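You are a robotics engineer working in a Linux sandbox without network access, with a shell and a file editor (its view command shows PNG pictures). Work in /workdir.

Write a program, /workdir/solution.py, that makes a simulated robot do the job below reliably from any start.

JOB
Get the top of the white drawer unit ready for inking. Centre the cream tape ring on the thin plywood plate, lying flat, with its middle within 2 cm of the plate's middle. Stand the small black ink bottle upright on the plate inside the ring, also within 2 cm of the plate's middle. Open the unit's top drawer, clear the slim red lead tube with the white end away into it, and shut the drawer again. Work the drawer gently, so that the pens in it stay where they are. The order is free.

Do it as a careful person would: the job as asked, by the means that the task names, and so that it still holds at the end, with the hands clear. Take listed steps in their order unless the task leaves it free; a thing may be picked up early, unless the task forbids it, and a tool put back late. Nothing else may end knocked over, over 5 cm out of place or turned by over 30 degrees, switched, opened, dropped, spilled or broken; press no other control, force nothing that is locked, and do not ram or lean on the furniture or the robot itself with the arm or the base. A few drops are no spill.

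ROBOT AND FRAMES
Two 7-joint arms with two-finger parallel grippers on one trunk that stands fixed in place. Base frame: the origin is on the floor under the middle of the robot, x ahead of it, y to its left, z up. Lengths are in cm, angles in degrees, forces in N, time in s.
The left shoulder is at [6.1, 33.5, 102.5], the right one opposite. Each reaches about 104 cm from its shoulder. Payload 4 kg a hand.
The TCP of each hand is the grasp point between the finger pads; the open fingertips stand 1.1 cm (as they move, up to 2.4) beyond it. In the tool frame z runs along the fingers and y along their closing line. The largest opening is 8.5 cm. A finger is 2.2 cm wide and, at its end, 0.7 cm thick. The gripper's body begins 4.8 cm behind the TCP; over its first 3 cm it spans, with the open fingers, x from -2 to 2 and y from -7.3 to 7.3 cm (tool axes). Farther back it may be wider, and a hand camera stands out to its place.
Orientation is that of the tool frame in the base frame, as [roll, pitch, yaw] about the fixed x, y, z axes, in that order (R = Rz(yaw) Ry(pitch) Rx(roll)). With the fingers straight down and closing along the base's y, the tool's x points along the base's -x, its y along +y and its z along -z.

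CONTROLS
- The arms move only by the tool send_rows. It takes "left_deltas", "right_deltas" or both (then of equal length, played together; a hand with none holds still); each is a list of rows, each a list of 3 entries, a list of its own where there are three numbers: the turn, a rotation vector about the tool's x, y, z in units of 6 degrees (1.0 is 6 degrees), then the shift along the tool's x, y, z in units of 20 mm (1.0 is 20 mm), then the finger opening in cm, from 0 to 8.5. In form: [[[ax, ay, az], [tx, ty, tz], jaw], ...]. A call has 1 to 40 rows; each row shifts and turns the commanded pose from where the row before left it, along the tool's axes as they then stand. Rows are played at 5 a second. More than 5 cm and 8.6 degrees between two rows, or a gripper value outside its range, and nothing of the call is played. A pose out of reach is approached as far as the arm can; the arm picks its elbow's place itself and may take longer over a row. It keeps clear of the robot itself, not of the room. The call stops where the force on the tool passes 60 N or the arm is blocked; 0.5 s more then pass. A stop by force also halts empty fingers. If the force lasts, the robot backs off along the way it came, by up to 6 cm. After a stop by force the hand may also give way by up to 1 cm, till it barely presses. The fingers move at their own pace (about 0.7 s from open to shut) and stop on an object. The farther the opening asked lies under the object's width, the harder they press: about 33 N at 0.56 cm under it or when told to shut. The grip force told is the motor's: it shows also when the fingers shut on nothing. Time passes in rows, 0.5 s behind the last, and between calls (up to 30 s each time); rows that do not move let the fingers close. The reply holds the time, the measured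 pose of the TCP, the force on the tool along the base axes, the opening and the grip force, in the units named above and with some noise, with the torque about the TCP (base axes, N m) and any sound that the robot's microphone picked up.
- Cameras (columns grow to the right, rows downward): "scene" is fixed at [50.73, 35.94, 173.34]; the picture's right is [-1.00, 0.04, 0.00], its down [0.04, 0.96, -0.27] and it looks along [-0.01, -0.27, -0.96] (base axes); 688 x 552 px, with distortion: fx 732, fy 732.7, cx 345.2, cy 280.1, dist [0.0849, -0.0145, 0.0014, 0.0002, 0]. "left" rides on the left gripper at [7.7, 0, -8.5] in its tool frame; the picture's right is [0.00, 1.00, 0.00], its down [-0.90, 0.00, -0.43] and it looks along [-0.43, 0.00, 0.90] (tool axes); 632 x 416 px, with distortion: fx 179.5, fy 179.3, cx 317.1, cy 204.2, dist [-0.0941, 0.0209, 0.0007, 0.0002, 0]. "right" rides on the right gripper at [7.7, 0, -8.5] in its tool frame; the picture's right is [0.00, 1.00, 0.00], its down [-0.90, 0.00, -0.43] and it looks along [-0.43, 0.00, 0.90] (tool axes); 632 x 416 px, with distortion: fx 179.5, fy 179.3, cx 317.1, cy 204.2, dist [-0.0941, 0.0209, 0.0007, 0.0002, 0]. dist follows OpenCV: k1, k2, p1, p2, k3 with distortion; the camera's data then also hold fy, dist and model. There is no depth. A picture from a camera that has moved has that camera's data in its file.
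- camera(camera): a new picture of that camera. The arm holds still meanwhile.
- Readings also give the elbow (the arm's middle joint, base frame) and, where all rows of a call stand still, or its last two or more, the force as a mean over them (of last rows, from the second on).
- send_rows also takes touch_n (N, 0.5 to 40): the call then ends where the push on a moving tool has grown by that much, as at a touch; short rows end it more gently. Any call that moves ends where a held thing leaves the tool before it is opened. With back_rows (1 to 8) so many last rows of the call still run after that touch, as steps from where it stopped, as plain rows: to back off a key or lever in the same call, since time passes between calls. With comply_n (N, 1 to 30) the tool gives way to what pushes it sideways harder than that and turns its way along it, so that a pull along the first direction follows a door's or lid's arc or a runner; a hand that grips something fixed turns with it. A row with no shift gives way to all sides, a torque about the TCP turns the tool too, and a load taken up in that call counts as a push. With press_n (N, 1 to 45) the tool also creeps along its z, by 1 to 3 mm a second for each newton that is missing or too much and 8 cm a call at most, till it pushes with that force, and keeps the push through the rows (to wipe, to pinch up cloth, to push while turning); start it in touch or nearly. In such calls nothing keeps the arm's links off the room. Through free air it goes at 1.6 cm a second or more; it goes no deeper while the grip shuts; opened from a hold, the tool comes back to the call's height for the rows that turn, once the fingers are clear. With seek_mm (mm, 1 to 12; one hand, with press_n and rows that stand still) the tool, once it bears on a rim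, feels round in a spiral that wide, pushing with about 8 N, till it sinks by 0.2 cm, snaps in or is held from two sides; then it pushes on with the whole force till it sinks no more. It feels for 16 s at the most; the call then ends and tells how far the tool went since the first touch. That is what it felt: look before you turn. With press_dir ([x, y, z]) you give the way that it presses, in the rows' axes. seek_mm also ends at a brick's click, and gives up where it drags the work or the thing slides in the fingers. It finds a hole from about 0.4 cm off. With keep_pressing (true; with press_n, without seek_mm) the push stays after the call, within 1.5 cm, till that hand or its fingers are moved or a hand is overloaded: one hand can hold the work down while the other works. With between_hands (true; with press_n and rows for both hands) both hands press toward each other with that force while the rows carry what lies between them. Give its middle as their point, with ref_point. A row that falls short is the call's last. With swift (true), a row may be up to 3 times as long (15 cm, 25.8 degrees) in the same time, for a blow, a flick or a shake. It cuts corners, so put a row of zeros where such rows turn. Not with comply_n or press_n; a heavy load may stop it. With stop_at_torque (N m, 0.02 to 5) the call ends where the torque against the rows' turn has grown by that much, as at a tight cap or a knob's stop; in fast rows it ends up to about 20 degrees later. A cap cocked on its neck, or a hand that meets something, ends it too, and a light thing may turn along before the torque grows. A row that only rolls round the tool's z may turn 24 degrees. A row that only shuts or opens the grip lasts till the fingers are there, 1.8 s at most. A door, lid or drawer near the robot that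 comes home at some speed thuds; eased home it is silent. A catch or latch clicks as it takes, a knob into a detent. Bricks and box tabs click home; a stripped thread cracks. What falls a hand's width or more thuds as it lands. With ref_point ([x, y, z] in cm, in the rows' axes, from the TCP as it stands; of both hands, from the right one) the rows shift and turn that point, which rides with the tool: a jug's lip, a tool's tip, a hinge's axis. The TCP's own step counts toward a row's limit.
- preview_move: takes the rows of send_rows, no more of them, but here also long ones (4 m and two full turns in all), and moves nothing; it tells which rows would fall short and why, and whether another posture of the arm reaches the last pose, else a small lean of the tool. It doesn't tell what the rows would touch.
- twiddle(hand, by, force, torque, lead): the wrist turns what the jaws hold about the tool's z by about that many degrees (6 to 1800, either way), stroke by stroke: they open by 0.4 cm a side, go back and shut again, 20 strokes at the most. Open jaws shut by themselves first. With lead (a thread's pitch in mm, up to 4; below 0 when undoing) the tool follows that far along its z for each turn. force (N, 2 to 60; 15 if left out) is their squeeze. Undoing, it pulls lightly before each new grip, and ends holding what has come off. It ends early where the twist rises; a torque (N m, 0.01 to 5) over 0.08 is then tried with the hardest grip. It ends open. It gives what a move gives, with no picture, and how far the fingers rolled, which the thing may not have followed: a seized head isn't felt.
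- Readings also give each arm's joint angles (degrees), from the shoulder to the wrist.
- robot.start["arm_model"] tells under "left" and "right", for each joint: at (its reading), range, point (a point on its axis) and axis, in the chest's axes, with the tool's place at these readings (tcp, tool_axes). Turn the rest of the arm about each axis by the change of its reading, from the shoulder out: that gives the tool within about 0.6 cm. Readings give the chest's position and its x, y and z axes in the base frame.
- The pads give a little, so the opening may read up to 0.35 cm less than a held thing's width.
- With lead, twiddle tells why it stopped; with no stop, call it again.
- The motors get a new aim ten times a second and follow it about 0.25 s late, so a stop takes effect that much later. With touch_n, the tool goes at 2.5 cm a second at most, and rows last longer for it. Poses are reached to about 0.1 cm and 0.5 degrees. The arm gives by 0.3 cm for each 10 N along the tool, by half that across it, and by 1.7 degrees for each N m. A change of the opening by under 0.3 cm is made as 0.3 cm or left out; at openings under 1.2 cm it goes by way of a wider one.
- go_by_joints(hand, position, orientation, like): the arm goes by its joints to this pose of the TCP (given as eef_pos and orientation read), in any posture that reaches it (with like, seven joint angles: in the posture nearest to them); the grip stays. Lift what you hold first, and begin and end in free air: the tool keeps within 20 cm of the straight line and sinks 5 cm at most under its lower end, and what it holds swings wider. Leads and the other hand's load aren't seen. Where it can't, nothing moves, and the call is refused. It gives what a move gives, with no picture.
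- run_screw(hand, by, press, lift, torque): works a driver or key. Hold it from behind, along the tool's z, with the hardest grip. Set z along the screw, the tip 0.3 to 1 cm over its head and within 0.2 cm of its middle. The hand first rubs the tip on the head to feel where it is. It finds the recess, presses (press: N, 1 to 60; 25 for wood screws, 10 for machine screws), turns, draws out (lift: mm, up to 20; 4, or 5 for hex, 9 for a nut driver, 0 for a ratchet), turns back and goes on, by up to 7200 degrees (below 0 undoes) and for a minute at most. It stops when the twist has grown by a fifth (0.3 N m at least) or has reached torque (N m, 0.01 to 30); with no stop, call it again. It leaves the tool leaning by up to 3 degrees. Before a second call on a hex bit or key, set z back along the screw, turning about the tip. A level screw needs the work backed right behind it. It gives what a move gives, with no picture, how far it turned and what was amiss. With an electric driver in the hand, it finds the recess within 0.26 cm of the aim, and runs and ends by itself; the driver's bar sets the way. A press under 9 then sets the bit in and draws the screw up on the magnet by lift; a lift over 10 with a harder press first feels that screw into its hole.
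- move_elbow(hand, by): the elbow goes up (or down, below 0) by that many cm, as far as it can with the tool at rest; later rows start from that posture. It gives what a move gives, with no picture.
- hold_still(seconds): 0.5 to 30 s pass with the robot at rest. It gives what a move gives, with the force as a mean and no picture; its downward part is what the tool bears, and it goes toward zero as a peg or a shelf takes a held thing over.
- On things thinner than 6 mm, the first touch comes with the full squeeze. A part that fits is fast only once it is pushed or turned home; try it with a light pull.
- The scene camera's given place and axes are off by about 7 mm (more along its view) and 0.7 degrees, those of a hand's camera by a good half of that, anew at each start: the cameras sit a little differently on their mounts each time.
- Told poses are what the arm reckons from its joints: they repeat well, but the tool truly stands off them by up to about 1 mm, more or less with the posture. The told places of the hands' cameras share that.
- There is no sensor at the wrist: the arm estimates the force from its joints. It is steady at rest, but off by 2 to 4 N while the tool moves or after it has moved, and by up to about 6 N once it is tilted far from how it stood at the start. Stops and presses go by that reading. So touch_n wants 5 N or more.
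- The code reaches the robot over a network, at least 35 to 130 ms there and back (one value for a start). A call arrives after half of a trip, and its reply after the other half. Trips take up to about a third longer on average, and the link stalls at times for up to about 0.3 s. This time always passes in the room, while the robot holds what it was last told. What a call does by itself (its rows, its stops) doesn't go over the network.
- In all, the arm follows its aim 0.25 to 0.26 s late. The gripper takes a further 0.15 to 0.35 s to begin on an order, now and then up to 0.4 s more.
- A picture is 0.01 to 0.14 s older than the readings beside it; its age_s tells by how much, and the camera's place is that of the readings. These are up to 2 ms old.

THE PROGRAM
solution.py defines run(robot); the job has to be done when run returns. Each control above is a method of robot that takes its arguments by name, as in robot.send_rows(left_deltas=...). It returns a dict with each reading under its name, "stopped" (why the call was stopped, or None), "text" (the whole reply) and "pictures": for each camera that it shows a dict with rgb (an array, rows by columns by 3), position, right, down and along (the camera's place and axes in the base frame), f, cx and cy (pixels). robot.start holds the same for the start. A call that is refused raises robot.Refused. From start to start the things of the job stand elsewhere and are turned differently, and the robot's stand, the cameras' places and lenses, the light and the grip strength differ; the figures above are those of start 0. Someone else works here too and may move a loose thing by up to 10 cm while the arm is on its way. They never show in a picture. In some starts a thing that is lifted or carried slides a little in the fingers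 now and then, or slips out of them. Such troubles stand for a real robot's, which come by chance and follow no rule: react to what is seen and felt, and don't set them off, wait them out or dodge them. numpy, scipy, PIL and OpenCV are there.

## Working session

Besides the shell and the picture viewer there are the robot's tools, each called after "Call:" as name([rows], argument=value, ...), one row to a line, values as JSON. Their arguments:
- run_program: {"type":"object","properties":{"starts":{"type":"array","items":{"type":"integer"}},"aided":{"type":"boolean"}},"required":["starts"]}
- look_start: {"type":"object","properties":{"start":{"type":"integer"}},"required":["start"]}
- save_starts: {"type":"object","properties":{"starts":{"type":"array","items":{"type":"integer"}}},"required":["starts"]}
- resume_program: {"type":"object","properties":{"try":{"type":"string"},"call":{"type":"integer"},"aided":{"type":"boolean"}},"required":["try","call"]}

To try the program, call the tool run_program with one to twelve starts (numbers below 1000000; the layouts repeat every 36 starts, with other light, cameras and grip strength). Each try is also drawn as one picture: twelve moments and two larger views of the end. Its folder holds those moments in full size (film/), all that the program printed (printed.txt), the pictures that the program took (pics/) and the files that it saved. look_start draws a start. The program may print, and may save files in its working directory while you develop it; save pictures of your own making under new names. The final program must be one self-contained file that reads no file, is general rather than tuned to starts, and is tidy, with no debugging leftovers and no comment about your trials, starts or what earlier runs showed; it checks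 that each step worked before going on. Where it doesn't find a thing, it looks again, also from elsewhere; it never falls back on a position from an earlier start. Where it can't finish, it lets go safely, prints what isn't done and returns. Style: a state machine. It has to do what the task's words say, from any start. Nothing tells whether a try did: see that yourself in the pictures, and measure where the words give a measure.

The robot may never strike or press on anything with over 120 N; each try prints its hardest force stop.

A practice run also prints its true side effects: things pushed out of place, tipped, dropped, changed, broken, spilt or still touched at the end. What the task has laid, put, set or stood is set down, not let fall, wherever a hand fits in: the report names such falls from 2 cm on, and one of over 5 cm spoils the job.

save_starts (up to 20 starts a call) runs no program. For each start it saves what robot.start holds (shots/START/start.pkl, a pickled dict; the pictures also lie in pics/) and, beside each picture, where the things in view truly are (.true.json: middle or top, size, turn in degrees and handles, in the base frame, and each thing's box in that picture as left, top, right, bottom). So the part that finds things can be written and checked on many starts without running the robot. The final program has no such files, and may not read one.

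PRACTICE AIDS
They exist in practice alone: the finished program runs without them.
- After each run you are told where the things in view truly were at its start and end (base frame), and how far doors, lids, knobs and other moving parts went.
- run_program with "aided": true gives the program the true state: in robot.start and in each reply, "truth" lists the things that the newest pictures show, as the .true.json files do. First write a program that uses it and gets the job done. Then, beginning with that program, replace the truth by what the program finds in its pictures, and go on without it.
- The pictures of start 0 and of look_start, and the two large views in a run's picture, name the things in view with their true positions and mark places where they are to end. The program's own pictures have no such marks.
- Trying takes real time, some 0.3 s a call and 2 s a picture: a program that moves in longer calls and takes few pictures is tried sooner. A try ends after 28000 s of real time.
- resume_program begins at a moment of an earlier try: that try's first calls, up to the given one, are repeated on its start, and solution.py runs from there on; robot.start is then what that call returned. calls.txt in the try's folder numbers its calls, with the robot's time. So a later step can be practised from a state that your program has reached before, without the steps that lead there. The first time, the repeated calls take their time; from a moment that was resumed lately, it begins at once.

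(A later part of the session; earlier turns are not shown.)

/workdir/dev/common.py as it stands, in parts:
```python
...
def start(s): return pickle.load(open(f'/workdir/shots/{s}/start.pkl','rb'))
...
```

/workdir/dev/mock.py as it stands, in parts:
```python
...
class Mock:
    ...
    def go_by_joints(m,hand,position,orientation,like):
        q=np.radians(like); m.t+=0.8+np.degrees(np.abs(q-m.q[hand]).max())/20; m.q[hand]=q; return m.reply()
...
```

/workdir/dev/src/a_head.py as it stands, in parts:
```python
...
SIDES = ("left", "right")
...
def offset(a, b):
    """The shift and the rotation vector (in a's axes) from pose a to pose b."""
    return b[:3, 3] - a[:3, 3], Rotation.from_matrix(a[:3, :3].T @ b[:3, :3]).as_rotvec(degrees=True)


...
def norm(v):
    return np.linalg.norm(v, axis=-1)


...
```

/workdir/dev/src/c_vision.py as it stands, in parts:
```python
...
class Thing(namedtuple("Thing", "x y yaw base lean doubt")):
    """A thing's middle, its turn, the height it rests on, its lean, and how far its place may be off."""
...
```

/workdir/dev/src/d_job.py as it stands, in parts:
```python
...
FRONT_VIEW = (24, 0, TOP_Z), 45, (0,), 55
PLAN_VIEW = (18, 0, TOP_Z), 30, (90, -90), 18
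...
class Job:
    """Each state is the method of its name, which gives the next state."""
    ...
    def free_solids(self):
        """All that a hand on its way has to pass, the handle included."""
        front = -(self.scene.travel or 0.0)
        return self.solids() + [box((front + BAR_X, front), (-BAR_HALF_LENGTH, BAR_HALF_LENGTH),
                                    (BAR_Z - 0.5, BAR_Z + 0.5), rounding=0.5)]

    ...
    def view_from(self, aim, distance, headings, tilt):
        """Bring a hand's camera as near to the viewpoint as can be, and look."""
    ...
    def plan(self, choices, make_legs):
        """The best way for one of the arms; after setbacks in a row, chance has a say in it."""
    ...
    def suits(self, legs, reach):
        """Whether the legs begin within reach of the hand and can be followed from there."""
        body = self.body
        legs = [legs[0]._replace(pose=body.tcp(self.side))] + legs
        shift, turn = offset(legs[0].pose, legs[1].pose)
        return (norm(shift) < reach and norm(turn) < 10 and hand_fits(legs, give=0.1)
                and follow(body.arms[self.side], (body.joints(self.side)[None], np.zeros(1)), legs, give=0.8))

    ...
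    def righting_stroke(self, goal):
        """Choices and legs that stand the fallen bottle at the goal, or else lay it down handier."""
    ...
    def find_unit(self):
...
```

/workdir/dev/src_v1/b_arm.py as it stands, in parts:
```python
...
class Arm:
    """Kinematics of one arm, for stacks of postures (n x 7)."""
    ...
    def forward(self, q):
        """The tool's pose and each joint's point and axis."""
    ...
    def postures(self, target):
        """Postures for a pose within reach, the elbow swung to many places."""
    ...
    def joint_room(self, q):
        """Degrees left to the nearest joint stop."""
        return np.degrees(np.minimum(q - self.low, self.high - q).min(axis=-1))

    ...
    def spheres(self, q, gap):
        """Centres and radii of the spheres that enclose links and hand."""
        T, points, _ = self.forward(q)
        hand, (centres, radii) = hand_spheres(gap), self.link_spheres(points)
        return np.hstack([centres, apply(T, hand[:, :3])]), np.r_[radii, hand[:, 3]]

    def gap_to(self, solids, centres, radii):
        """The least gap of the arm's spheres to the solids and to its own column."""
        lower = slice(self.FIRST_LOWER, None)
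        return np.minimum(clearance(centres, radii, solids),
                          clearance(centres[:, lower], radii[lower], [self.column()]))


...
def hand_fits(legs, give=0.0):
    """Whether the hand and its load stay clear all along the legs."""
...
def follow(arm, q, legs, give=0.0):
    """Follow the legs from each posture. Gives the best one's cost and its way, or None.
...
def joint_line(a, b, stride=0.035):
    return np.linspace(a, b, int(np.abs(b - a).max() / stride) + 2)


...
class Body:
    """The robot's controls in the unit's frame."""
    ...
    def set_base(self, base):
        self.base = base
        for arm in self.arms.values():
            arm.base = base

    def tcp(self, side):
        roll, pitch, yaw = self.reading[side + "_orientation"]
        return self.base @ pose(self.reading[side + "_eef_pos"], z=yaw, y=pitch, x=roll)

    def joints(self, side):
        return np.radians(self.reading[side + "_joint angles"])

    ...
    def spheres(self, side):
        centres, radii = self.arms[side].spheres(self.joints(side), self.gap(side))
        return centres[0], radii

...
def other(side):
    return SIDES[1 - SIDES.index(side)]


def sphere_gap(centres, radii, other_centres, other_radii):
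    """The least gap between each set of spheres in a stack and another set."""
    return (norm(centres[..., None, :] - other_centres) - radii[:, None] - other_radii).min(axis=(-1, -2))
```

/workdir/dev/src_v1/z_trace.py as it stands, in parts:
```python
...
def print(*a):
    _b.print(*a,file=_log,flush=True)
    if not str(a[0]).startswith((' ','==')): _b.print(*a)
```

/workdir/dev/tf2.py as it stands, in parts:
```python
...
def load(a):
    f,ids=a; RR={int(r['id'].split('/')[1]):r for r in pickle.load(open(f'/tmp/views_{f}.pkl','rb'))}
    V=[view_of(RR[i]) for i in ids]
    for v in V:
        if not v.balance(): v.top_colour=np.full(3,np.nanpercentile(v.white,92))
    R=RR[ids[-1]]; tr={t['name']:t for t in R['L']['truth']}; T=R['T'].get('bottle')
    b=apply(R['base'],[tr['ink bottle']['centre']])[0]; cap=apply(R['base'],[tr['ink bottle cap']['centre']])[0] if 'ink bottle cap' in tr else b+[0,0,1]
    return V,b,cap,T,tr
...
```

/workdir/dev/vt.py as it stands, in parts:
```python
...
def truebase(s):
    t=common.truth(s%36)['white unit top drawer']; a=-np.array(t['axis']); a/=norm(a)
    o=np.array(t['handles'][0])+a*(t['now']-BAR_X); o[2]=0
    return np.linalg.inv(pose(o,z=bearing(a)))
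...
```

```bash
cd /workdir; sed -n '/let go/,$p' runs/013_start0/log.txt | grep -v " hop " | cut -c1-200 | head -75
```

```text
STAND_BOTTLE: test: let go
== RECOVER
    t67 r 11 {'touch_n': 15} [21.31, 3.77, 84.26] F [0.7, 0.7, -0.9] gap 8.53 0.1  
  look 9 r [23, 4, 96] tr 0.65 - (0.60)  pl(27.2,5.0) e0.23 tu(13.1,0.9,22) e0.19 ri(27.4,5.1) e0.31 bo(28.6,7.1) e1.22!! | pl 0.97/1.0 ri 0.93/1.0 bo 0.59/1.0 tu 0.71/0.6 cpu0.8
== SURVEY
  plan right [15, 55] cost 2.4 q [-19, 49, -33, 128, 48, -31, 13] cpu 0.0
  look 10 r [-12, -10, 96] tr 0.65 H (0.60)  pl(27.2,5.0) e0.23 tu(13.1,0.9,22) e0.19 ri(27.4,5.1) e0.31 bo(28.6,7.1) e1.22!! | pl 0.87/1.0 ri 0.91/1.0 bo 0.61/1.0 tu 0.99/1.0 cpu0.9
  plan right [60, 18] cost 3.4 q [17, 70, -38, 25, 18, 84, 74] cpu 0.0
  look 11 r [13, -9, 99] tr 0.65 - (0.60)  pl(27.2,5.0) e0.23 tu(13.1,0.9,22) e0.19 ri(27.4,5.1) e0.31 bo(28.6,7.1) e1.22!! | pl 0.99/1.0 ri 0.89/1.0 bo 0.59/0.7 tu 1.10/1.0 cpu0.7
  fit 2 0.80 [28.4, 6.6, 64.9, 70.1, 60.2]
== STAND_BOTTLE
  plan left [30, 61, 2.2, False] cost 5.9 q [33, 70, 80, 66, -67, 89, -78] cpu 0.8
  fit 3 0.81 [28.2, 6.4, 64.9, 70.2, 59.3]
  look 12 l [31, 13, 93] tr 0.65 - (0.60)  pl(27.2,5.0) e0.21 tu*(13.1,0.9,22) e0.19 ri(27.4,5.1) e0.30 bo(28.2,6.4,65,70.2,L59) e0.39 | pl 0.98/1.0 ri 0.91/1.0 tu 0.43/0.2 cpu4.6
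  plan left [30, 61, 2.2, False] cost 2.7 q [33, 70, 80, 65, -66, 89, -80] cpu 0.3
  fit 3 0.91 [28.2, 6.3, 64.0, 70.4, 61.6]
  look 13 l [31, 13, 93] tr 0.65 - (0.60)  pl(27.2,5.0) e0.19 tu*(13.1,0.9,22) e0.19 ri(27.4,5.1) e0.29 bo(28.2,6.3,64,70.4,L62) e0.28 | pl 0.99/1.0 ri 0.83/1.0 tu 0.39/0.2 cpu5.1
  plan left [30, 61, 2.2, False] cost 2.9 q [32, 70, 80, 67, -68, 89, -76] cpu 0.4
  fit 3 0.91 [28.2, 6.2, 64.4, 70.2, 61.9]
  look 14 l [32, 13, 93] tr 0.65 - (0.60)  pl(27.2,5.0) e0.18 tu*(13.1,0.9,22) e0.19 ri(27.4,5.1) e0.28 bo(28.2,6.2,64,70.2,L62) e0.21 | pl 0.99/1.0 ri 0.87/1.0 tu 0.43/0.2 cpu5.1
  plan left [30, 61, 2.2, False] cost 2.9 q [32, 70, 80, 67, -69, 89, -76] cpu 0.4
  fit 3 0.91 [28.2, 6.2, 65.0, 70.3, 63.8]
  look 15 l [32, 14, 92] tr 0.65 - (0.60)  pl(27.2,5.0) e0.17 tu*(13.1,0.9,22) e0.20 ri(27.4,5.1) e0.27 bo(28.2,6.2,65,70.3,L64) e0.21 | pl 0.99/1.0 ri 0.87/1.0 tu 0.43/0.2 cpu5.0
  plan left [30, 61, 2.2, False] cost 3.0 q [32, 70, 80, 69, -71, 89, -75] cpu 0.4
  fit 3 0.92 [28.1, 6.2, 63.3, 70.4, 63.4]
  look 16 l [32, 14, 92] tr 0.65 - (0.60)  pl(27.2,5.0) e0.15 tu(13.1,0.9,22) e0.20 ri(27.4,5.1) e0.26 bo(28.1,6.2,63,70.4,L63) e0.21 | pl 0.98/1.0 ri 0.91/1.0 tu 0.48/0.3 cpu4.6
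STAND_BOTTLE: the hand does not get in place for the bottle
== RECOVER
  fit 3 0.91 [28.1, 6.2, 63.8, 70.2, 63.7]
  look 17 l [32, 14, 92] tr 0.65 - (0.60)  pl(27.2,5.0) e0.14 tu(13.1,0.9,22) e0.20 ri(27.4,5.1) e0.25 bo(28.1,6.2,64,70.2,L64) e0.18 | pl 0.98/1.0 ri 0.91/1.0 tu 0.48/0.3 cpu4.9
== SURVEY
  plan left [0, 55] cost 2.4 q [77, 58, 14, 79, 40, 74, -133] cpu 0.0
  look 18 l [-13, 0, 96] tr 0.6 H (0.60)  pl(27.2,5.0) e0.14 tu(13.1,0.9,22) e0.20 ri(27.4,5.1) e0.25 bo*(28.1,6.2,64,70.2,L64) e0.18 | pl 0.92/1.0 ri 0.86/1.0 tu 1.09/1.0 cpu0.6
  plan left [-90, 5] cost 4.2 q [49, 61, 90, 90, -66, 90, 86] cpu 0.0
  fit 2 0.74 [28.5, 6.2, 65.7, 70.1, 61.4]
  look 19 l [18, 2, 100] tr 0.6 - (0.60)  pl(27.2,5.0) e0.14 tu(13.1,0.9,22) e0.20 ri(27.4,5.1) e0.25 bo(28.5,6.2,66,70.1,L61) e0.50 | pl 0.98/1.0 ri 0.90/1.0 tu 0.73/1.0 cpu3.4
  fit 2 0.74 [28.5, 6.2, 65.7, 70.1, 61.4]
== STAND_BOTTLE
  plan left [90, 61, 2.2, False] cost 5.2 q [33, 76, 91, 66, -78, 96, -76] cpu 0.7
  fit 3 0.79 [28.2, 6.2, 64.7, 70.3, 61.7]
  look 20 l [32, 14, 92] tr 0.6 - (0.60)  pl(27.2,5.0) e0.14 tu*(13.1,0.9,22) e0.20 ri(27.4,5.1) e0.25 bo(28.2,6.2,65,70.3,L62) e0.27 | pl 0.98/1.0 ri 0.92/1.0 tu 0.39/0.2 cpu4.8
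    t190 l 2  [28.51, 6.25, 83.86] F [0.5, 1.2, -1.0] gap 5.51 0.0  
    t192 l 3  [28.23, 6.29, 79.64] F [0.8, 0.1, 0.1] gap 5.51 0.1  
  fit 3 0.87 [28.2, 6.2, 65.5, 70.3, 60.3]
  look 21 l [32, 13, 88] tr 0.6 - (0.60)  pl(27.2,5.0) e0.14 tu*(13.1,0.9,22) e0.20 ri(27.4,5.1) e0.25 bo(28.2,6.2,66,70.3,L60) e0.29 | pl 1.02/0.8 ri 0.71/0.9 tu 0.10/0.0 cpu4.4
    t197 l 1  [28.22, 6.16, 79.09] F [0.6, 0.4, 0.3] gap 5.51 0.1  
    t199 l 8 {'touch_n': 9} [28.26, 6.22, 75.05] F [0.4, 0.6, 0.4] gap 5.51 0.1  
    t201 l 2  [28.24, 6.21, 75.07] F [0.3, 0.6, 0.7] gap 3.16 26.4  
    t203 l 5  [28.17, 6.15, 79.58] F [0.5, 0.1, -0.4] gap 3.16 26.4  
    t206 l 14  [26.19, 4.21, 78.28] F [0.9, -0.5, -1.0] gap 3.16 26.2  
  look 22 moved? False ri 0.37/0.3
    t210 l 16 {'touch_n': 6} [26.26, 4.04, 74.75] F [1.8, 0.4, -0.7] gap 3.16 26.4 stopped in row 16 (left hand): the force on the tool changed by as much as  
    t212 l 2  [26.26, 4.04, 74.75] F [1.6, 0.2, -1.2] gap 6.03 0.0  
    t214 l 9  [20.15, -0.86, 79.11] F [0.5, 0.3, -2.4] gap 6.03 0.1  
  look 23 l [17, -3, 90] tr 0.6 - (0.60)  pl(27.2,5.0) e0.14 tu*(13.1,0.9,22) e0.20 ri(27.4,5.1) e0.25 bo(27.6,5.2) e0.32 | pl 0.90/0.7 ri 0.96/1.0 bo 0.90/1.0 tu 0.34/0.2 cpu0.8
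== SURVEY
  plan left [0, 55] cost 1.6 q [77, 58, 14, 79, 40, 74, -133] cpu 0.0
    t222 l 2  [-10.33, -0.08, 84.65] F [0.9, -0.1, -0.6] gap 8.53 0.1  
  look 24 l [-13, 0, 96] tr 0.55 H (0.60)  pl(27.2,5.0) e0.14 tu(13.1,0.9,22) e0.20 ri(27.4,5.1) e0.25 bo(27.6,5.2) e0.32 | pl 0.95/1.0 ri 0.89/1.0 bo 1.06/1.0 tu 1.09/1.0 cpu0.9
  plan left [-90, 5] cost 3.0 q [49, 61, 90, 90, -66, 90, 86] cpu 0.0
  look 25 l [18, 2, 100] tr 0.55 - (0.60)  pl(27.2,5.0) e0.14 tu(13.1,0.9,22) e0.20 ri(27.4,5.1) e0.25 bo(27.6,5.2) e0.32 | pl 1.01/1.0 ri 1.05/1.0 bo 0.94/1.0 tu 0.74/1.0 cpu0.8
  fit 2 0.84 [28.1, 5.1, -0.1, 70.0, -10.9]
== FINISH
Not done: the lead tube was not seen in the drawer; the drawer is not shut.
```

```bash
cd /workdir; head -34 runs/013_start22/log.txt | cut -c1-200; head -14 runs/013_start22/calls.txt | cut -c1-400
```

```text
== FIND_UNIT
== SURVEY
  plan right [0, 55] cost 1.9 q [32, 45, -17, 129, -9, -48, 16] cpu 0.0
    t8 hop right [8, 12, 1, 38, -20, -106, -120] err 0.5
  look 1 r [-13, 0, 95] tr 0.7 H (0.60)  pl(27.2,5.1) e0.24 ri(27.1,2.3) e0.26 bo(12.3,-12.0) e0.15 tu(14.1,13.4,-3) e0.44 | pl 0.87/1.0 ri 1.03/1.0 bo 1.07/0.9 tu 1.06/1.0 cpu1.1
  plan left [-90, 5] cost 4.3 q [-155, -50, -116, 79, -50, 77, 85] cpu 0.1
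    t17 hop right [-46, -22, 9, -2, 4, 51, 0] err 2.8
    t21 hop right [-45, -22, 10, -2, 1, 51, 2] err 8.1
    t21 hop right [-91, -44, 17, -3, 8, 102, 0] err 8.1
    t23 hop left [-6, -4, -1, 4, -6, -1, 35] err 2.8
    t32 hop left [-12, -18, 28, 19, -11, -11, 153] err 2.8
    t36 hop left [-5, -45, 36, 31, -14, -3, 74] err 0.2
    t38 hop left [4, -30, -5, -23, -13, 8, -28] err 3.4
A viewpoint is left out: the left arm did not arrive: None
== CENTRE_RING
  plan left [0, 12, False] cost 3.6 q [-153, -78, -90, 73, -87, 85, 44] cpu 0.7
    t45 hop left [-4, -3, 1, 0, -3, -3, 0] err 0.8
CENTRE_RING: a move was refused: it found no way there; nothing moved
== RECOVER
  look 2 r [-76, -31, 103] tr 0.7 H (0.60)  pl*(27.2,5.1) e0.24 ri*(27.1,2.3) e0.25 bo*(12.3,-12.0) e0.16 tu(14.1,13.4,-3) e0.48 | pl 0.10/0.0 ri 0.47/0.7 bo 0.26/0.3 tu 0.64/0.4 cpu0.6
== SURVEY
  plan right [0, 55] cost 1.9 q [31, 45, -17, 128, -8, -47, 16] cpu 0.0
    t49 hop right [42, 22, -13, 1, -4, -51, 0] err 4.7
    t52 hop right [42, 22, -12, 1, -8, -51, 5] err 0.1
    t52 hop right [83, 45, -25, 3, -8, -102, 0] err 0.1
  look 3 r [-12, 0, 95] tr 0.65 H (0.60)  pl(27.2,5.1) e0.22 ri(27.2,2.3) e0.20 bo(12.4,-12.1) e0.27 tu(14.2,13.4,-3) e0.54!! | pl 0.88/1.0 ri 1.03/1.0 bo 1.07/0.9 tu 1.06/1.0 cpu1.0
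  plan left [-90, 5] cost 3.8 q [-155, -50, -116, 79, -50, 77, 85] cpu 0.0
    t56 hop left [-9, -1, -11, 0, -35, -14, 16] err 1.1
    t61 hop left [-55, -10, -31, 13, -73, -22, 40] err 0.5
  look 4 l [18, 3, 100] tr 0.65 - (0.60)  pl(27.1,5.2) e0.29 ri(27.1,2.4) e0.30 bo(12.0,-11.8) e0.22 tu(13.7,13.5,-3) e0.19 | pl 0.95/1.0 ri 1.04/1.0 bo 0.87/0.7 tu 1.10/1.0 cpu1.0
  fit 2 0.81 [12.0, -11.9, 4.2, 70.2, 1.1]
== CENTRE_RING
  plan left [0, 12, False] cost 1.0 q [-154, -72, -101, 74, -78, 76, 43] cpu 0.1
    t68 hop left [1, -21, 15, -6, -28, -1, -42] err 0.5
1 8.2 s go_by_joints
2 8.3 s camera
3 17.4 s go_by_joints
4 20.7 s go_by_joints
5 23.2 s go_by_joints
6 31.7 s go_by_joints
7 36.1 s go_by_joints
8 38.3 s go_by_joints
9 42.9 s go_by_joints
10 44.9 s go_by_joints
11 45.1 s camera
12 49.1 s go_by_joints
13 52.4 s go_by_joints
14 52.5 s camera
```

```bash
cd /workdir/dev; python - <<'E'
import pickle,numpy as np
st=pickle.load(open('../runs/013_start22/start.pkl','rb')); q=np.array(st['left_joint angles']); print(q, st['arm_model']['left']['range'])
for d in ([-6, -4, -1, 4, -6, -1, 35],[-12, -18, 28, 19, -11, -11, 153],[-5, -45, 36, 31, -14, -3, 74],[4, -30, -5, -23, -13, 8, -28]):
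    q=q+d; print(q.round())
L=pickle.load(open('../runs/013_start22/look_02.pkl','rb')); print(L['reading']['left_joint angles'],L['reading']['right_joint angles'],L['reading']['left_eef_pos'],L['reading']['right_eef_pos'])
E
cat ../runs/*/log.txt | grep " hop " | awk '{print $NF}' | sort -n | awk '{a[NR]=$1} END{print NR, a[int(NR*.5)],a[int(NR*.9)],a[int(NR*.99)],a[NR]}'; grep -h "did not arrive\|refused" ../runs/*/log.txt | sort | uniq -c; ls ../runs/013_start22 ../runs/013_start22/film | head -60
```

```text
[-103.2   61.6  -69.6   59.4   55.6   88.8 -130.6] [[-175.0, 175.0], [-126.0, 126.0], [-175.0, 175.0], [2.0, 145.0], [-175.0, 175.0], [-117.0, 117.0], [-175.0, 175.0]]
[-109.   58.  -71.   63.   50.   88.  -96.]
[-121.   40.  -43.   82.   39.   77.   57.]
[-126.   -5.   -7.  113.   25.   74.  131.]
[-122.  -35.  -12.   90.   12.   82.  103.]
[-90.5, -38.9, -75.2, 66.5, 58.5, 113.2, 28.6] [-51.9, -0.3, 8.0, 125.3, 0.1, 54.9, 15.7] [21.72, 32.45, 148.3] [18.97, -55.24, 95.58]
1102 1.3 4.3 7.2 11.6
      1 A viewpoint is left out: the left arm did not arrive: None
      1 CENTRE_RING: a move was refused: it found no way there; nothing moved
      1 STOW_TUBE: the left arm did not arrive: None
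../runs/013_start22:
calls.txt
film
film.png
log.txt
look_01.pkl
look_02.pkl
look_03.pkl
look_04.pkl
look_05.pkl
look_06.pkl
look_07.pkl
look_08.pkl
look_09.pkl
look_10.pkl
look_11.pkl
look_12.pkl
look_13.pkl
pics
printed.txt
solution.py
start.pkl

../runs/013_start22/film:
00_0s.png
01_17s.png
02_32s.png
03_38s.png
04_52s.png
05_68s.png
06_81s.png
07_95s.png
08_106s.png
09_113s.png
10_127s.png
11_138s.png
```

```bash
cd /workdir/dev; cat > tq.py <<'E'
from vt import *
st=pickle.load(open('../runs/013_start22/start.pkl','rb')); a=Arm('left',st)
res=np.radians([-86.5,-35.9,-76.2,66.5,61.5,116.2,28.6]); prev=np.radians([-122,-35,-12,90,12,82,103])
T=a.forward(res)[0][0]; print(T.round(2)); print(a.forward(prev)[0][0].round(2)); print(a.forward(prev)[1][0].round(1))
Q=a.postures(T); ok=np.abs(a.forward(Q)[0]-T).max(axis=(1,2))<0.1; Q=Q[ok]
for q in Q[np.argsort(norm(Q-prev))][:10]: print(np.degrees(q).round(), a.forward(q)[1][0,3].round(1))
E
python tq.py; grep -B6 -A3 "did not arrive" ../runs/0{07,08,09,10}*/log.txt | cut -c1-170
```

```text
[[  0.93   0.02  -0.36  20.29]
 [  0.36  -0.04   0.93  32.81]
 [  0.    -1.    -0.04 148.63]
 [  0.     0.     0.     1.  ]]
[[  0.85  -0.01  -0.52  -4.86]
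 [  0.29  -0.81   0.5   52.84]
 [ -0.43  -0.58  -0.69 133.05]
 [  0.     0.     0.     1.  ]]
[[  6.   33.   89.6]
 [  5.5  32.7 102.5]
 [ 11.4  22.2 119.7]
 [ 18.4  12.2 136.9]
 [ 13.8  28.9 148.5]
 [ 11.2  37.2 154.4]
 [  2.5  45.7 142.9]]
[-98. -53. -48.  67.  34.  97.  47.] [ 10.   -0.6 127.4]
[-94. -48. -56.  67.  43. 102.  41.] [  7.3   1.2 130. ]
[-90. -44. -64.  67.  51. 107.  35.] [  5.2   3.6 132.6]
[-87. -38. -72.  67.  58. 113.  31.] [  3.8   6.5 135.1]
[-166.  -55.   48.   69.  -68.  124.  123.] [ 38.9  24.3 127.2]
[-86. -33. -81.  66.  65. 120.  26.] [  3.2   9.7 137.4]
[-171.  -50.   56.   69.  -75.  132.  126.] [ 37.5  27.3 129.8]
[-85. -28. -91.  66.  73. 126.  23.] [  3.2  13.1 139.5]
[-176.  -45.   64.   70.  -83.  140.  128.] [ 35.3  29.8 132.6]
[ -88.  -22. -103.   67.   80.  133.   21.] [  4.   16.5 141.2]
../runs/010_start48/log.txt-    t48 hop right [28, -50, 1, 3, 18, -2, 37] err 2.3
../runs/010_start48/log.txt-    t50 r 2  [-24.43, -11.21, 79.35] F [-2.2, 0.8, 0.5] gap 8.52 0.1  
../runs/010_start48/log.txt-  look 5 r [-23, -10, 91] tr 22.0 H (21.97)  pl*(27.2,5.0) e0.07 ri*(27.2,2.3) e0.16 bo(12.2,-12.1) e0.11 tu*(8.7,12.3,-58) e0.18 | pl 0.10/0.
../runs/010_start48/log.txt-  spots [(0.0, [-10.2, -6.5]), (0.15, [-11.7, -6.5]), (0.15, [-8.7, -6.5]), (0.19, [-10.2, -5.0]), (0.34, [-11.7, -5.0])]
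../runs/010_start48/log.txt-  plan left [0, 0, 0, 0, [-10.2, -6.5], 180, False] cost 3.8 q [-130, -70, -97, 88, -69, 84, 49] cpu 2.6
../runs/010_start48/log.txt-    t57 hop right [-15, -47, 35, 8, 26, 38, 0] err 1.6
../runs/010_start48/log.txt:STOW_TUBE: the left arm did not arrive: None
../runs/010_start48/log.txt-== RECOVER
../runs/010_start48/log.txt-  look 6 r [-57, -13, 104] tr 22.0 - (21.97)  pl*(27.2,5.0) e0.07 ri*(27.2,2.3) e0.16 bo*(12.2,-12.1) e0.11 tu*(8.7,12.3,-58) e0.18 | pl 0.10/
../runs/010_start48/log.txt-== SURVEYgrep: ../runs/007*/log.txt: No such file or directory
```

View /workdir/runs/013_start22/film.png

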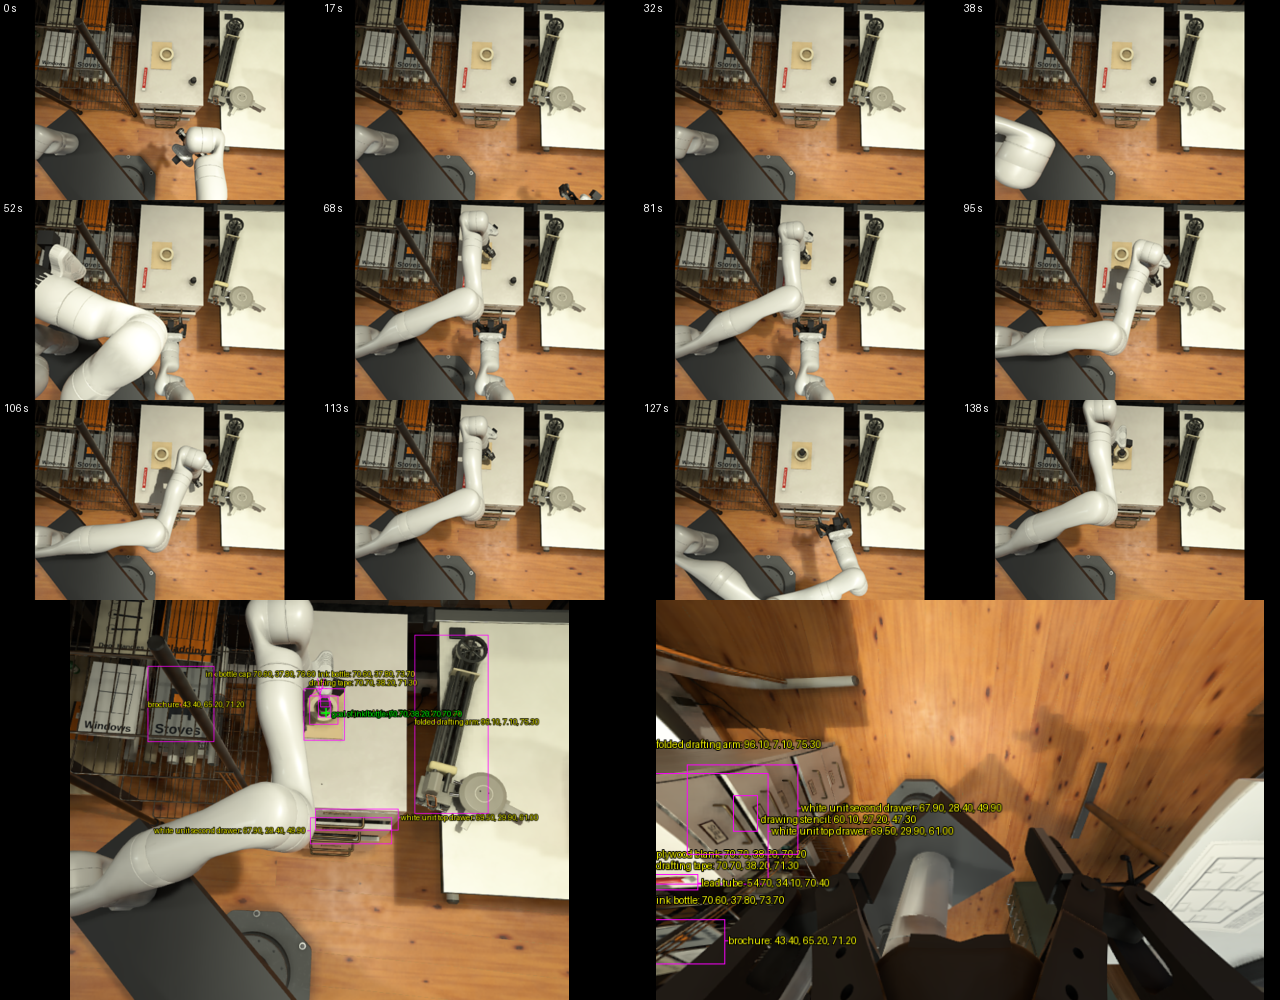

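```bash
cd /workdir/dev; cat > src/z_hop.py <<'E'

# ---- development probe of go_by_joints ----
def _go(body,side,goal):
    arm=body.arms[side]; T=np.linalg.inv(body.base)@arm.forward(goal)[0][0]
    yaw, pitch, roll = np.degrees([np.arctan2(T[1, 0], T[0, 0]), np.arcsin(np.clip(-T[2, 0], -1, 1)),np.arctan2(T[2, 1], T[2, 2])]).tolist()
    t0=body.reading['clock']
    try: body.reading=body.robot.go_by_joints(hand=side,position=T[:3,3].tolist(),orientation=[roll,pitch,yaw],like=np.degrees(goal).tolist())
    except body.robot.Refused as e: print('  REFUSED',np.degrees(goal).round().tolist(),e); return False
    q=body.joints(side); e=np.degrees(np.abs(q-goal).max())
    print('  goal',np.degrees(goal).round().astype(int).tolist(),'d',np.degrees(q-goal).round().astype(int).tolist(),'elbow',np.round(body.reading[side+'_elbow']).tolist(),'tcp',T[:3,3].round().tolist(),'dt %.1f'%(body.reading['clock']-t0),[l[:150] for l in body.reading['text'].split('\n')[:1]] if e>12 else '')
    return e<14
def run(robot):
    J=Job(robot); body=J.body; oh=Body.hop; last=[]
    def hop(self,side,goal):
        last.append((side,self.joints(side),goal)); oh(self,side,goal)
    Body.hop=hop
    try:
        J.find_unit(); J.view_from(*FRONT_VIEW)
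        J.side='left'; J.view_from(*PLAN_VIEW); print('no failure'); return
    except Setback as s: print(s)
    side,a,b=last[-1]; print('  from',np.degrees(a).round().tolist(),'to',np.degrees(b).round().tolist(),'got',np.degrees(body.joints(side)).round().tolist()); print(' ',body.reading['text'][:300])
    _go(body,side,b); _go(body,side,a)
    for s in np.linspace(0,1,7)[1:]: _go(body,side,a+s*(b-a))
E
cd src; cat a_head.py b_arm.py c_vision.py d_job.py z_trace.py z_hop.py > /workdir/solution.py; cd ..; cat > ta.py <<'E'
from vt import *
exec(open('src/d_job.py').read())
d='../runs/013_start0'; st=pickle.load(open(d+'/start.pkl','rb')); L=pickle.load(open(d+'/look_15.pkl','rb'))
J=Job(types.SimpleNamespace(start=st)); J.body.set_base(truebase(0)); J.body.reading=L['reading']; J.side='left'
J.scene.things={k:Thing(*v) for k,v in L['things'].items()}; J.scene.travel=L['travel']
ch,ml=J.righting_stroke(lambda:(J.scene.things['ring'].xy,70.4)); p=J.plan(ch,ml); print(p.choice,np.degrees(p.postures[[0,-1]]).round(),np.degrees(J.body.joints('left')))
legs=ml(p.arm,*p.choice); print(bool(J.suits(legs,2.0)))
legs2=[legs[0]._replace(pose=J.body.tcp('left'))]+legs; print(offset(legs2[0].pose,legs2[1].pose),hand_fits(legs2,.1))
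for n in range(2,8): r=follow(p.arm,(J.body.joints('left')[None],np.zeros(1)),legs2[:n],give=.8); print(n,r and np.degrees(r[1][-1]).round())
print(np.degrees(p.postures[::3]).round())
E
python ta.py
```

```text
(30, 61, 2.2, False) [[  32.   70.   80.   67.  -69.   89.  -76.]
 [  85.  100.   83.  126. -129.   33.   31.]] [ 31.7  68.2  76.   67.3 -65.2  86.5 -77.3]
False
(array([ 0.1051143 , -0.07044368,  0.0463474 ]), array([-0.09992539, -0.16514183,  0.00560092])) True
2 [ 31.  68.  76.  67. -65.  87. -77.]
3 [ 32.  75.  72.  70. -71.  79. -75.]
4 [ 32.  72.  74.  69. -68.  83. -76.]
5 None
6 None
7 None
[[  32.   70.   80.   67.  -69.   89.  -76.]
 [  32.   70.   80.   67.  -69.   89.  -76.]
 [  32.   74.   78.   69.  -72.   85.  -75.]
 [  32.   77.   76.   70.  -74.   82.  -74.]
 [  32.   74.   78.   69.  -71.   85.  -75.]
 [  40.   75.   82.   75.  -69.   77.  -65.]
 [  52.   79.   85.   87.  -70.   62.  -48.]
 [  62.   83.   84.   99.  -78.   44.  -27.]
 [  69.   88.   80.  110. -107.   28.   12.]
 [  74.  103.   86.  117. -132.   36.   33.]
 [  74.  107.   83.  115. -135.   35.   31.]
 [  81.  103.   83.  122. -132.   34.   31.]]
```

Call:
run_program(starts=[22], aided=true)

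```text
start 22: the program ran to its end; ended at 50 s after 17 calls; force stops 0; side effects: none; picture: runs/014_start22/film.png
truly, at the start (base frame, cm): drafting tape middle [72.7, 36.3, 71.3], turned -45.0 degrees; plywood blank middle [70.7, 38.2, 70.2], turned 45.0 degrees; ink bottle middle [72.1, 15.6, 73.3], turned -45.0 degrees; white unit top drawer middle [69.5, 29.9, 61.0], slid to 0.6 (shut 0.0, open 38.0); lead tube middle [54.7, 34.1, 70.4], turned -138.0 degrees; lettering machine write button middle [9.9, 96.5, 81.2], slid to -0.0 (shut 0.0, open 0.3); lettering machine p key middle [7.8, 93.3, 81.2], slid to -0.0 (shut 0.0, open 0.3); lettering machine o key middle [5.8, 95.3, 81.2], slid to -0.0 (shut 0.0, open 0.3); lettering machine l key middle [4.5, 92.6, 81.2], slid to -0.0 (shut 0.0, open 0.3); lettering machine clear key middle [3.3, 89.9, 81.2], slid to -0.0 (shut 0.0, open 0.3); lettering machine i key middle [3.9, 97.2, 81.2], slid to -0.0 (shut 0.0, open 0.3); lettering machine k key middle [2.5, 94.6, 81.2], slid to -0.0 (shut 0.0, open 0.3); lettering machine u key middle [1.9, 99.2, 81.2], slid to -0.0 (shut 0.0, open 0.3); lettering machine j key middle [0.5, 96.6, 81.2], slid to -0.0 (shut 0.0, open 0.3); lettering machine m key middle [-0.8, 94.0, 81.2], slid to -0.0 (shut 0.0, open 0.3); lettering machine y key middle [-0.1, 101.2, 81.2], slid to -0.0 (shut 0.0, open 0.3)
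truly, at the end (base frame, cm): drafting tape middle [72.7, 36.3, 71.3], turned -45.0 degrees; plywood blank middle [70.7, 38.2, 70.2], turned 45.0 degrees; ink bottle middle [72.1, 15.6, 73.3], turned -45.0 degrees; white unit top drawer middle [69.5, 29.9, 61.0], slid to 0.6 (shut 0.0, open 38.0); lead tube middle [54.7, 34.1, 70.4], turned -138.0 degrees
truly, parts that move: white unit top drawer slides from 0 (shut) to 380 (open) mm: 6 at the start, 6 to 6 on the way, 6 at the end; lettering machine write button slides from 0 (shut) to 3 (open) mm: -0 at the start, -0 to -0 on the way, -0 at the end; lettering machine p key slides from 0 (shut) to 3 (open) mm: -0 at the start, -0 to -0 on the way, -0 at the end; lettering machine o key slides from 0 (shut) to 3 (open) mm: -0 at the start, -0 to -0 on the way, -0 at the end; lettering machine l key slides from 0 (shut) to 3 (open) mm: -0 at the start, -0 to -0 on the way, -0 at the end; lettering machine clear key slides from 0 (shut) to 3 (open) mm: -0 at the start, -0 to -0 on the way, -0 at the end; lettering machine i key slides from 0 (shut) to 3 (open) mm: -0 at the start, -0 to -0 on the way, -0 at the end; lettering machine k key slides from 0 (shut) to 3 (open) mm: -0 at the start, -0 to -0 on the way, -0 at the end
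a move was refused: it found no way there; nothing moved
```

```bash
cd /workdir; cut -c1-260 runs/014_start22/log.txt
```

```text
== FIND_UNIT
  plan right [0, 55] cost 1.9 q [32, 45, -17, 129, -9, -48, 16] cpu 0.0
    t8 hop right [8, 12, 1, 38, -20, -106, -120] err 0.4
  plan left [-90, 5] cost 3.3 q [-155, -50, -116, 79, -50, 77, 85] cpu 0.0
    t17 hop right [-46, -22, 9, -2, 4, 52, 0] err 1.7
    t21 hop right [-45, -22, 9, -2, 2, 52, 2] err 7.4
    t21 hop right [-91, -45, 18, -4, 8, 103, 0] err 7.4
    t23 hop left [-6, -4, -2, 3, -6, 0, 24] err 0.1
    t27 hop left [-8, -16, 17, 14, -11, -4, 72] err 3.5
    t36 hop left [-13, -41, 46, 35, -21, -9, 161] err 7.8
    t38 hop left [6, -37, -10, -28, -17, 4, -24] err 5.4
a move was refused: it found no way there; nothing moved
  from [-125.0, -36.0, -23.0, 83.0, 5.0, 79.0, 98.0] to [-124.0, -75.0, -31.0, 56.0, -18.0, 83.0, 79.0] got [-125.0, -36.0, -23.0, 83.0, 5.0, 79.0, 98.0]
  clock: 38.4
left_eef_pos: [4.9, 57.94, 138.15]
left_orientation: [-129.0, 23.1, 14.3]
left_force: [-2.5, -0.2, 0.8]
left_moment: [-0.29, -0.26, -0.42]
left_finger_gap: 8.51
left_finger_force: 0.0
left_joint angles: [-124.9, -36.1, -22.7, 83.4, 4.9, 78.7, 98.0]
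left_elbow: [19.8, 12.1, 136.3]
right_e
  REFUSED [-124.0, -75.0, -31.0, 56.0, -18.0, 83.0, 79.0] it found no way there; nothing moved
  goal [-125, -36, -23, 83, 5, 79, 98] d [4, 1, 0, 0, 3, 0, -3] elbow [18.0, 12.0, 137.0] tcp [5.0, 58.0, 138.0] dt 1.1 
  goal [-125, -43, -24, 79, 1, 79, 95] d [4, 1, -2, 0, 4, 0, -4] elbow [20.0, 9.0, 134.0] tcp [11.0, 55.0, 143.0] dt 1.1 
  goal [-125, -49, -26, 74, -3, 80, 92] d [3, 1, -2, 0, 4, 0, -3] elbow [22.0, 6.0, 130.0] tcp [18.0, 51.0, 146.0] dt 1.8 
  goal [-124, -55, -27, 70, -6, 81, 88] d [2, 1, -2, 0, 4, 0, -3] elbow [24.0, 4.0, 127.0] tcp [25.0, 46.0, 148.0] dt 1.1 
  goal [-124, -62, -29, 65, -10, 81, 85] d [22, 25, -48, -1, 58, 13, -38] elbow [10.0, 7.0, 136.0] tcp [33.0, 40.0, 149.0] dt 4.0 ['clock: 47.5']
  goal [-124, -68, -30, 60, -14, 82, 82] d [16, 24, -53, -1, 60, 10, -36] elbow [14.0, 4.0, 132.0] tcp [40.0, 34.0, 148.0] dt 1.2 ['clock: 48.7']
  goal [-124, -75, -31, 56, -18, 83, 79] d [13, 22, -54, -1, 59, 7, -33] elbow [17.0, 1.0, 127.0] tcp [48.0, 28.0, 145.0] dt 1.3 ['clock: 50.0']
```

```bash
cd /workdir/dev; cat > tq.py <<'E'
from vt import *
st=pickle.load(open('../runs/013_start22/start.pkl','rb')); a=Arm('left',st)
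for q in ([-125,-36,-23,83,5,79,98],[-125,-49,-26,74,-3,80,92],[-124,-55,-27,70,-6,81,88],[-124,-62,-29,65,-10,81,85],[-124,-75,-31,56,-18,83,79],[-102,-37,-77,64,48,94,47],[-111,-53,-85,55,41,90,46],[-155,-50,-116,79,-50,77,85],[-153,-78,-90,73,-87,85,44],[-130,-70,-97,88,-69,84,49]):
    P=a.forward(np.radians(q))[1][0]; s,e,w=P[1],P[3],P[5]; l=(w-s)/norm(w-s); o=e-s-((e-s)@l)*l; up=np.array([0,0,1])-l[2]*l; up/=norm(up)
    print(q,'elbow',e.round(),'wrist',w.round(),'off',o.round(),'swivel',np.degrees(np.arccos(o@up/norm(o))).round())
E
python tq.py
```

```text
[-125, -36, -23, 83, 5, 79, 98] elbow [ 20.  12. 136.] wrist [ 18.  37. 156.] off [  6. -23.   0.] swivel 88.0
[-125, -49, -26, 74, -3, 80, 92] elbow [ 24.   7. 130.] wrist [ 29.  24. 156.] off [  4. -21.  -5.] swivel 125.0
[-124, -55, -27, 70, -6, 81, 88] elbow [ 25.   4. 126.] wrist [ 33.  17. 154.] off [  3. -19.  -7.] swivel 132.0
[-124, -62, -29, 65, -10, 81, 85] elbow [ 26.   2. 122.] wrist [ 38.  10. 150.] off [  1. -17.  -9.] swivel 136.0
[-124, -75, -31, 56, -18, 83, 79] elbow [ 28.  -1. 113.] wrist [ 46.  -3. 139.] off [ -1. -13. -11.] swivel 141.0
[-102, -37, -77, 64, 48, 94, 47] elbow [ 10.   8. 136.] wrist [ 38.  10. 150.] off [-15. -11.   5.] swivel 68.0
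[-111, -53, -85, 55, 41, 90, 46] elbow [ 17.   1. 127.] wrist [ 46.  -2. 139.] off [-12. -11.   3.] swivel 78.0
[-155, -50, -116, 79, -50, 77, 85] elbow [ 35.  18. 129.] wrist [ 59.  37. 122.] off [ -4. -17.  14.] swivel 48.0
[-153, -78, -90, 73, -87, 85, 44] elbow [ 42.  13. 111.] wrist [ 64.  36. 112.] off [  1. -21.   2.] swivel 84.0
[-130, -70, -97, 88, -69, 84, 49] elbow [ 31.   2. 116.] wrist [ 56.  20. 112.] off [ -7. -23.   7.] swivel 72.0
```

```bash
cd /workdir/dev; cat > src/z_hop.py <<'E'

# ---- development probe of go_by_joints ----
import pickle
def run(robot):
    J=Job(robot); body=J.body; J.find_unit(); rng=np.random.default_rng(1); out=[]
    solids=J.free_solids()
    for side in SIDES:
        arm=body.arms[side]; oc,orr=body.spheres(other(side))
        def gap_at(q):
            c,r=arm.spheres(q,8.5); return np.minimum(arm.gap_to(solids,c,r),sphere_gap(c,r,oc,orr)-2)
        for k in range(220):
            a=body.joints(side)
            for _ in range(3000):
                g=a+np.radians(rng.uniform(-35,35,7))
                if arm.joint_room(g)<6: continue
                gp=gap_at(joint_line(a,g))
                if gp[-1]<3 or gp.min()<min(2,gp[0]-0.2): continue
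                tr=arm.forward(np.linspace(a,g,9))[0][:,:3,3]
                if norm(tr-np.linspace(tr[0],tr[-1],9)).max()>12 or tr[:,2].min()<min(tr[0,2],tr[-1,2])-3: continue
                break
            else: break
            T=np.linalg.inv(body.base)@arm.forward(g)[0][0]
            yaw, pitch, roll = np.degrees([np.arctan2(T[1, 0], T[0, 0]), np.arcsin(np.clip(-T[2, 0], -1, 1)),np.arctan2(T[2, 1], T[2, 2])]).tolist()
            try: body.reading=robot.go_by_joints(hand=side,position=T[:3,3].tolist(),orientation=[roll,pitch,yaw],like=np.degrees(g).tolist()); why=body.reading['stopped']
            except robot.Refused as e: why='refused '+str(e)
            out.append((side,a,g,body.joints(side),why,body.joints(other(side))))
            pickle.dump(out,open('hops.pkl','wb'))
E
cd src; cat a_head.py b_arm.py c_vision.py d_job.py z_trace.py z_hop.py > /workdir/solution.py
```

```text
(no output)
```

Call:
run_program(starts=[9], aided=true)

```text
start 9: the program ran to its end; ended at 1047 s after 440 calls; force stops 0; side effects: red file was pushed out of place; picture: runs/015_start9/film.png
truly, at the start (base frame, cm): drafting tape middle [79.7, 22.1, 71.3], turned -45.0 degrees; plywood blank middle [77.8, 24.1, 70.2], turned 45.0 degrees; ink bottle middle [79.2, 1.4, 73.3], turned -45.0 degrees; white unit top drawer middle [76.6, 15.8, 61.0], slid to 0.6 (shut 0.0, open 38.0); lead tube middle [67.2, 12.5, 70.4], turned 26.0 degrees; brochure middle [50.4, 51.0, 71.2], turned -45.0 degrees; ink bottle cap middle [79.2, 1.4, 76.2], turned -45.0 degrees
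truly, at the end (base frame, cm): drafting tape middle [79.7, 22.1, 71.3], turned -45.0 degrees; plywood blank middle [77.8, 24.1, 70.2], turned 45.0 degrees; ink bottle middle [79.2, 1.4, 73.3], turned -45.0 degrees; white unit top drawer middle [76.6, 15.8, 61.0], slid to 0.6 (shut 0.0, open 38.0); lead tube middle [67.2, 12.5, 70.4], turned 26.0 degrees; ink bottle cap middle [79.2, 1.4, 76.2], turned -45.0 degrees
truly, parts that move: white unit top drawer slides from 0 (shut) to 380 (open) mm: 6 at the start, 6 to 6 on the way, 6 at the end; folded drafting arm protractor head turns from -45 (shut) to 45 (open) degrees: -0 at the start, -0 to -0 on the way, -0 at the end; spring clip jaw turns from 0 (shut) to 24 (open) degrees: -0 at the start, -0 to -0 on the way, -0 at the end; white unit second drawer slides from 0 (shut) to 380 (open) mm: 30 at the start, 30 to 30 on the way, 30 at the end; drafting machine beam slides from -420 (shut) to 20 (open) mm: 0 at the start, 0 to 0 on the way, 0 at the end
```

```bash
cd /workdir/dev; cat > tq.py <<'E'
from vt import *
st=common.start(9); H=pickle.load(open('../runs/015_start9/hops.pkl','rb')); A={s:Arm(s,st) for s in SIDES}; B=truebase(9)
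def geo(a,q):
    P=a.forward(q)[1][0]; s,e,w=P[1],P[3],P[5]; l=(w-s)/norm(w-s); o=e-s-((e-s)@l)*l; up=np.array([0,0,1])-l[2]*l; up/=norm(up)
    return e,w,o,np.degrees(np.arccos(o@up/norm(o)))
ok=[]
for i,(side,a,g,r,why,oq) in enumerate(H):
    arm=A[side]; e,w,o,sw=geo(arm,g); err=np.degrees(np.abs(r-g).max())
    if why or err>12: print(i,side[0],np.degrees(g).round().astype(int),'err %.0f'%err,'elb',e.round(),'wr',w.round(),'sw %.0f'%sw,'oz %.0f'%o[2],'-> sw %.0f'%geo(arm,r)[3],(why or '')[:40],'room %.0f'%arm.joint_room(g))
    else: ok.append((sw,o[2],e[2],err))
ok=np.array(ok); print(len(ok),np.percentile(ok,[0,5,50,90,97,100],axis=0).round())
E
python tq.py | cut -c1-190; grep -il "red file" ../shots/*/pics/*.true.json | head -3
```

```text
24 l [ -52    1  -89  128 -151   73  141] err 32 elb [  5.  34. 145.] wr [ 24.  18. 125.] sw 0 oz 23 -> sw 25 refused it found no way there; nothing m room 17
63 l [-138  -77  -74   66  -51  -20  -39] err 40 elb [ 36.   4. 111.] wr [ 62.  18. 121.] sw 98 oz -3 -> sw 55  room 37
67 l [-100  -94  -72   99  -64  -13   -1] err 25 elb [12. -8. 99.] wr [ 41.   1. 108.] sw 106 oz -8 -> sw 76  room 32
68 l [-116  -60  -91   76  -37  -64  -10] err 20 elb [ 21.  -1. 123.] wr [ 51.   6. 126.] sw 72 oz 6 -> sw 51  room 53
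133 l [ 49   0  -6 127 137  73 -79] err 13 elb [  6.  33. 145.] wr [ 20.  12. 126.] sw 0 oz 23 -> sw 0  room 18
135 l [ 56 -56 -21 131 123  74 -60] err 33 elb [-13.  62. 126.] wr [ -4.  33. 132.] sw 107 oz -3 -> sw 5 refused it found no way there; nothing m room 14
154 l [ 127   -6   60  118  127    0 -106] err 29 elb [  9.  35. 144.] wr [ 18.   8. 131.] sw 6 oz 20 -> sw 6  room 27
163 l [154  28 119 118  95  70 -83] err 32 elb [-11.  23. 139.] wr [ 16.   9. 132.] sw 42 oz 15 -> sw 20 refused it found no way there; nothing m room 21
179 l [ 155  -10  120  137   65 -109 -100] err 32 elb [ 13.  35. 144.] wr [ 26.  20. 119.] sw 10 oz 25 -> sw 26 refused it found no way there; nothing m room 8
212 l [ 64  -1  39  85 -99  99 -90] err 19 elb [  6.  34. 145.] wr [ 35.  20. 148.] sw 1 oz 13 -> sw 0  room 18
219 l [  82    2   56  121  -20   27 -134] err 13 elb [  7.  31. 144.] wr [ 31.  19. 128.] sw 3 oz 23 -> sw 2  room 24
229 r [-127   57 -138   94   65   55  131] err 44 elb [-16. -60. 126.] wr [  9. -61. 144.] sw 107 oz -4 -> sw 70  room 37
282 r [ -50    1  -26   88 -129  -42  -91] err 26 elb [  6. -34. 145.] wr [ 35. -46. 145.] sw 1 oz 15 -> sw 0  room 46
283 r [ -27    1   30  119  -97  -37 -116] err 13 elb [  6. -34. 145.] wr [ 22. -56. 129.] sw 1 oz 22 -> sw 0  room 26
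309 r [-129  -38 -130  122   72   76  -67] err 31 elb [ 21. -11. 135.] wr [ 39. -22. 111.] sw 30 oz 26 -> sw 23 refused it found no way there; nothing m room 23
327 r [-140  -71  -80   78   21  -61 -135] err 18 elb [ 36.  -6. 116.] wr [ 59. -26. 122.] sw 87 oz 1 -> sw 67  room 35
333 r [-158  -76  -57   59   86  -26  -13] err 64 elb [ 44. -17. 112.] wr [ 64. -34. 130.] sw 114 oz -7 -> sw 51  room 17
336 r [-154  -40  -49  103   53  -41  107] err 18 elb [ 30. -20. 134.] wr [ 23. -50. 142.] sw 69 oz 5 -> sw 51  room 21
351 r [ -61  115 -108   67   65   -6  128] err 32 elb [ 23. -67.  86.] wr [ 55. -67.  89.] sw 117 oz -9 -> sw 113 refused it found no way there; nothing m room 11
353 r [ -34   67 -129   74   72   49  116] err 19 elb [ 37. -56. 119.] wr [ 51. -37. 141.] sw 113 oz -6 -> sw 96  room 46
354 r [ -66   91 -139   82   44   19  106] err 31 elb [ 22. -72. 102.] wr [ 42. -68. 126.] sw 135 oz -15 -> sw 96 refused it found no way there; nothing m room 35
360 r [ -10   48 -105   87  -64   80  119] err 34 elb [ 36. -40. 131.] wr [ 37.  -9. 139.] sw 72 oz 6 -> sw 42 refused it found no way there; nothing m room 37
371 r [ -79   39 -143   85   67   75   85] err 81 elb [  9. -59. 136.] wr [ 24. -38. 154.] sw 85 oz 1 -> sw 14  room 32
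380 r [-137  -49 -118   52   31  -48  105] err 27 elb [ 28. -10. 130.] wr [ 60. -10. 133.] sw 50 oz 9 -> sw 27  room 38
416 [[  0. -10.  86.   0.]
 [  1.   2. 116.   0.]
 [ 17.  18. 142.   2.]
 [ 57.  25. 144.   6.]
 [ 88.  28. 145.   8.]
 [120.  30. 145.  12.]]
```

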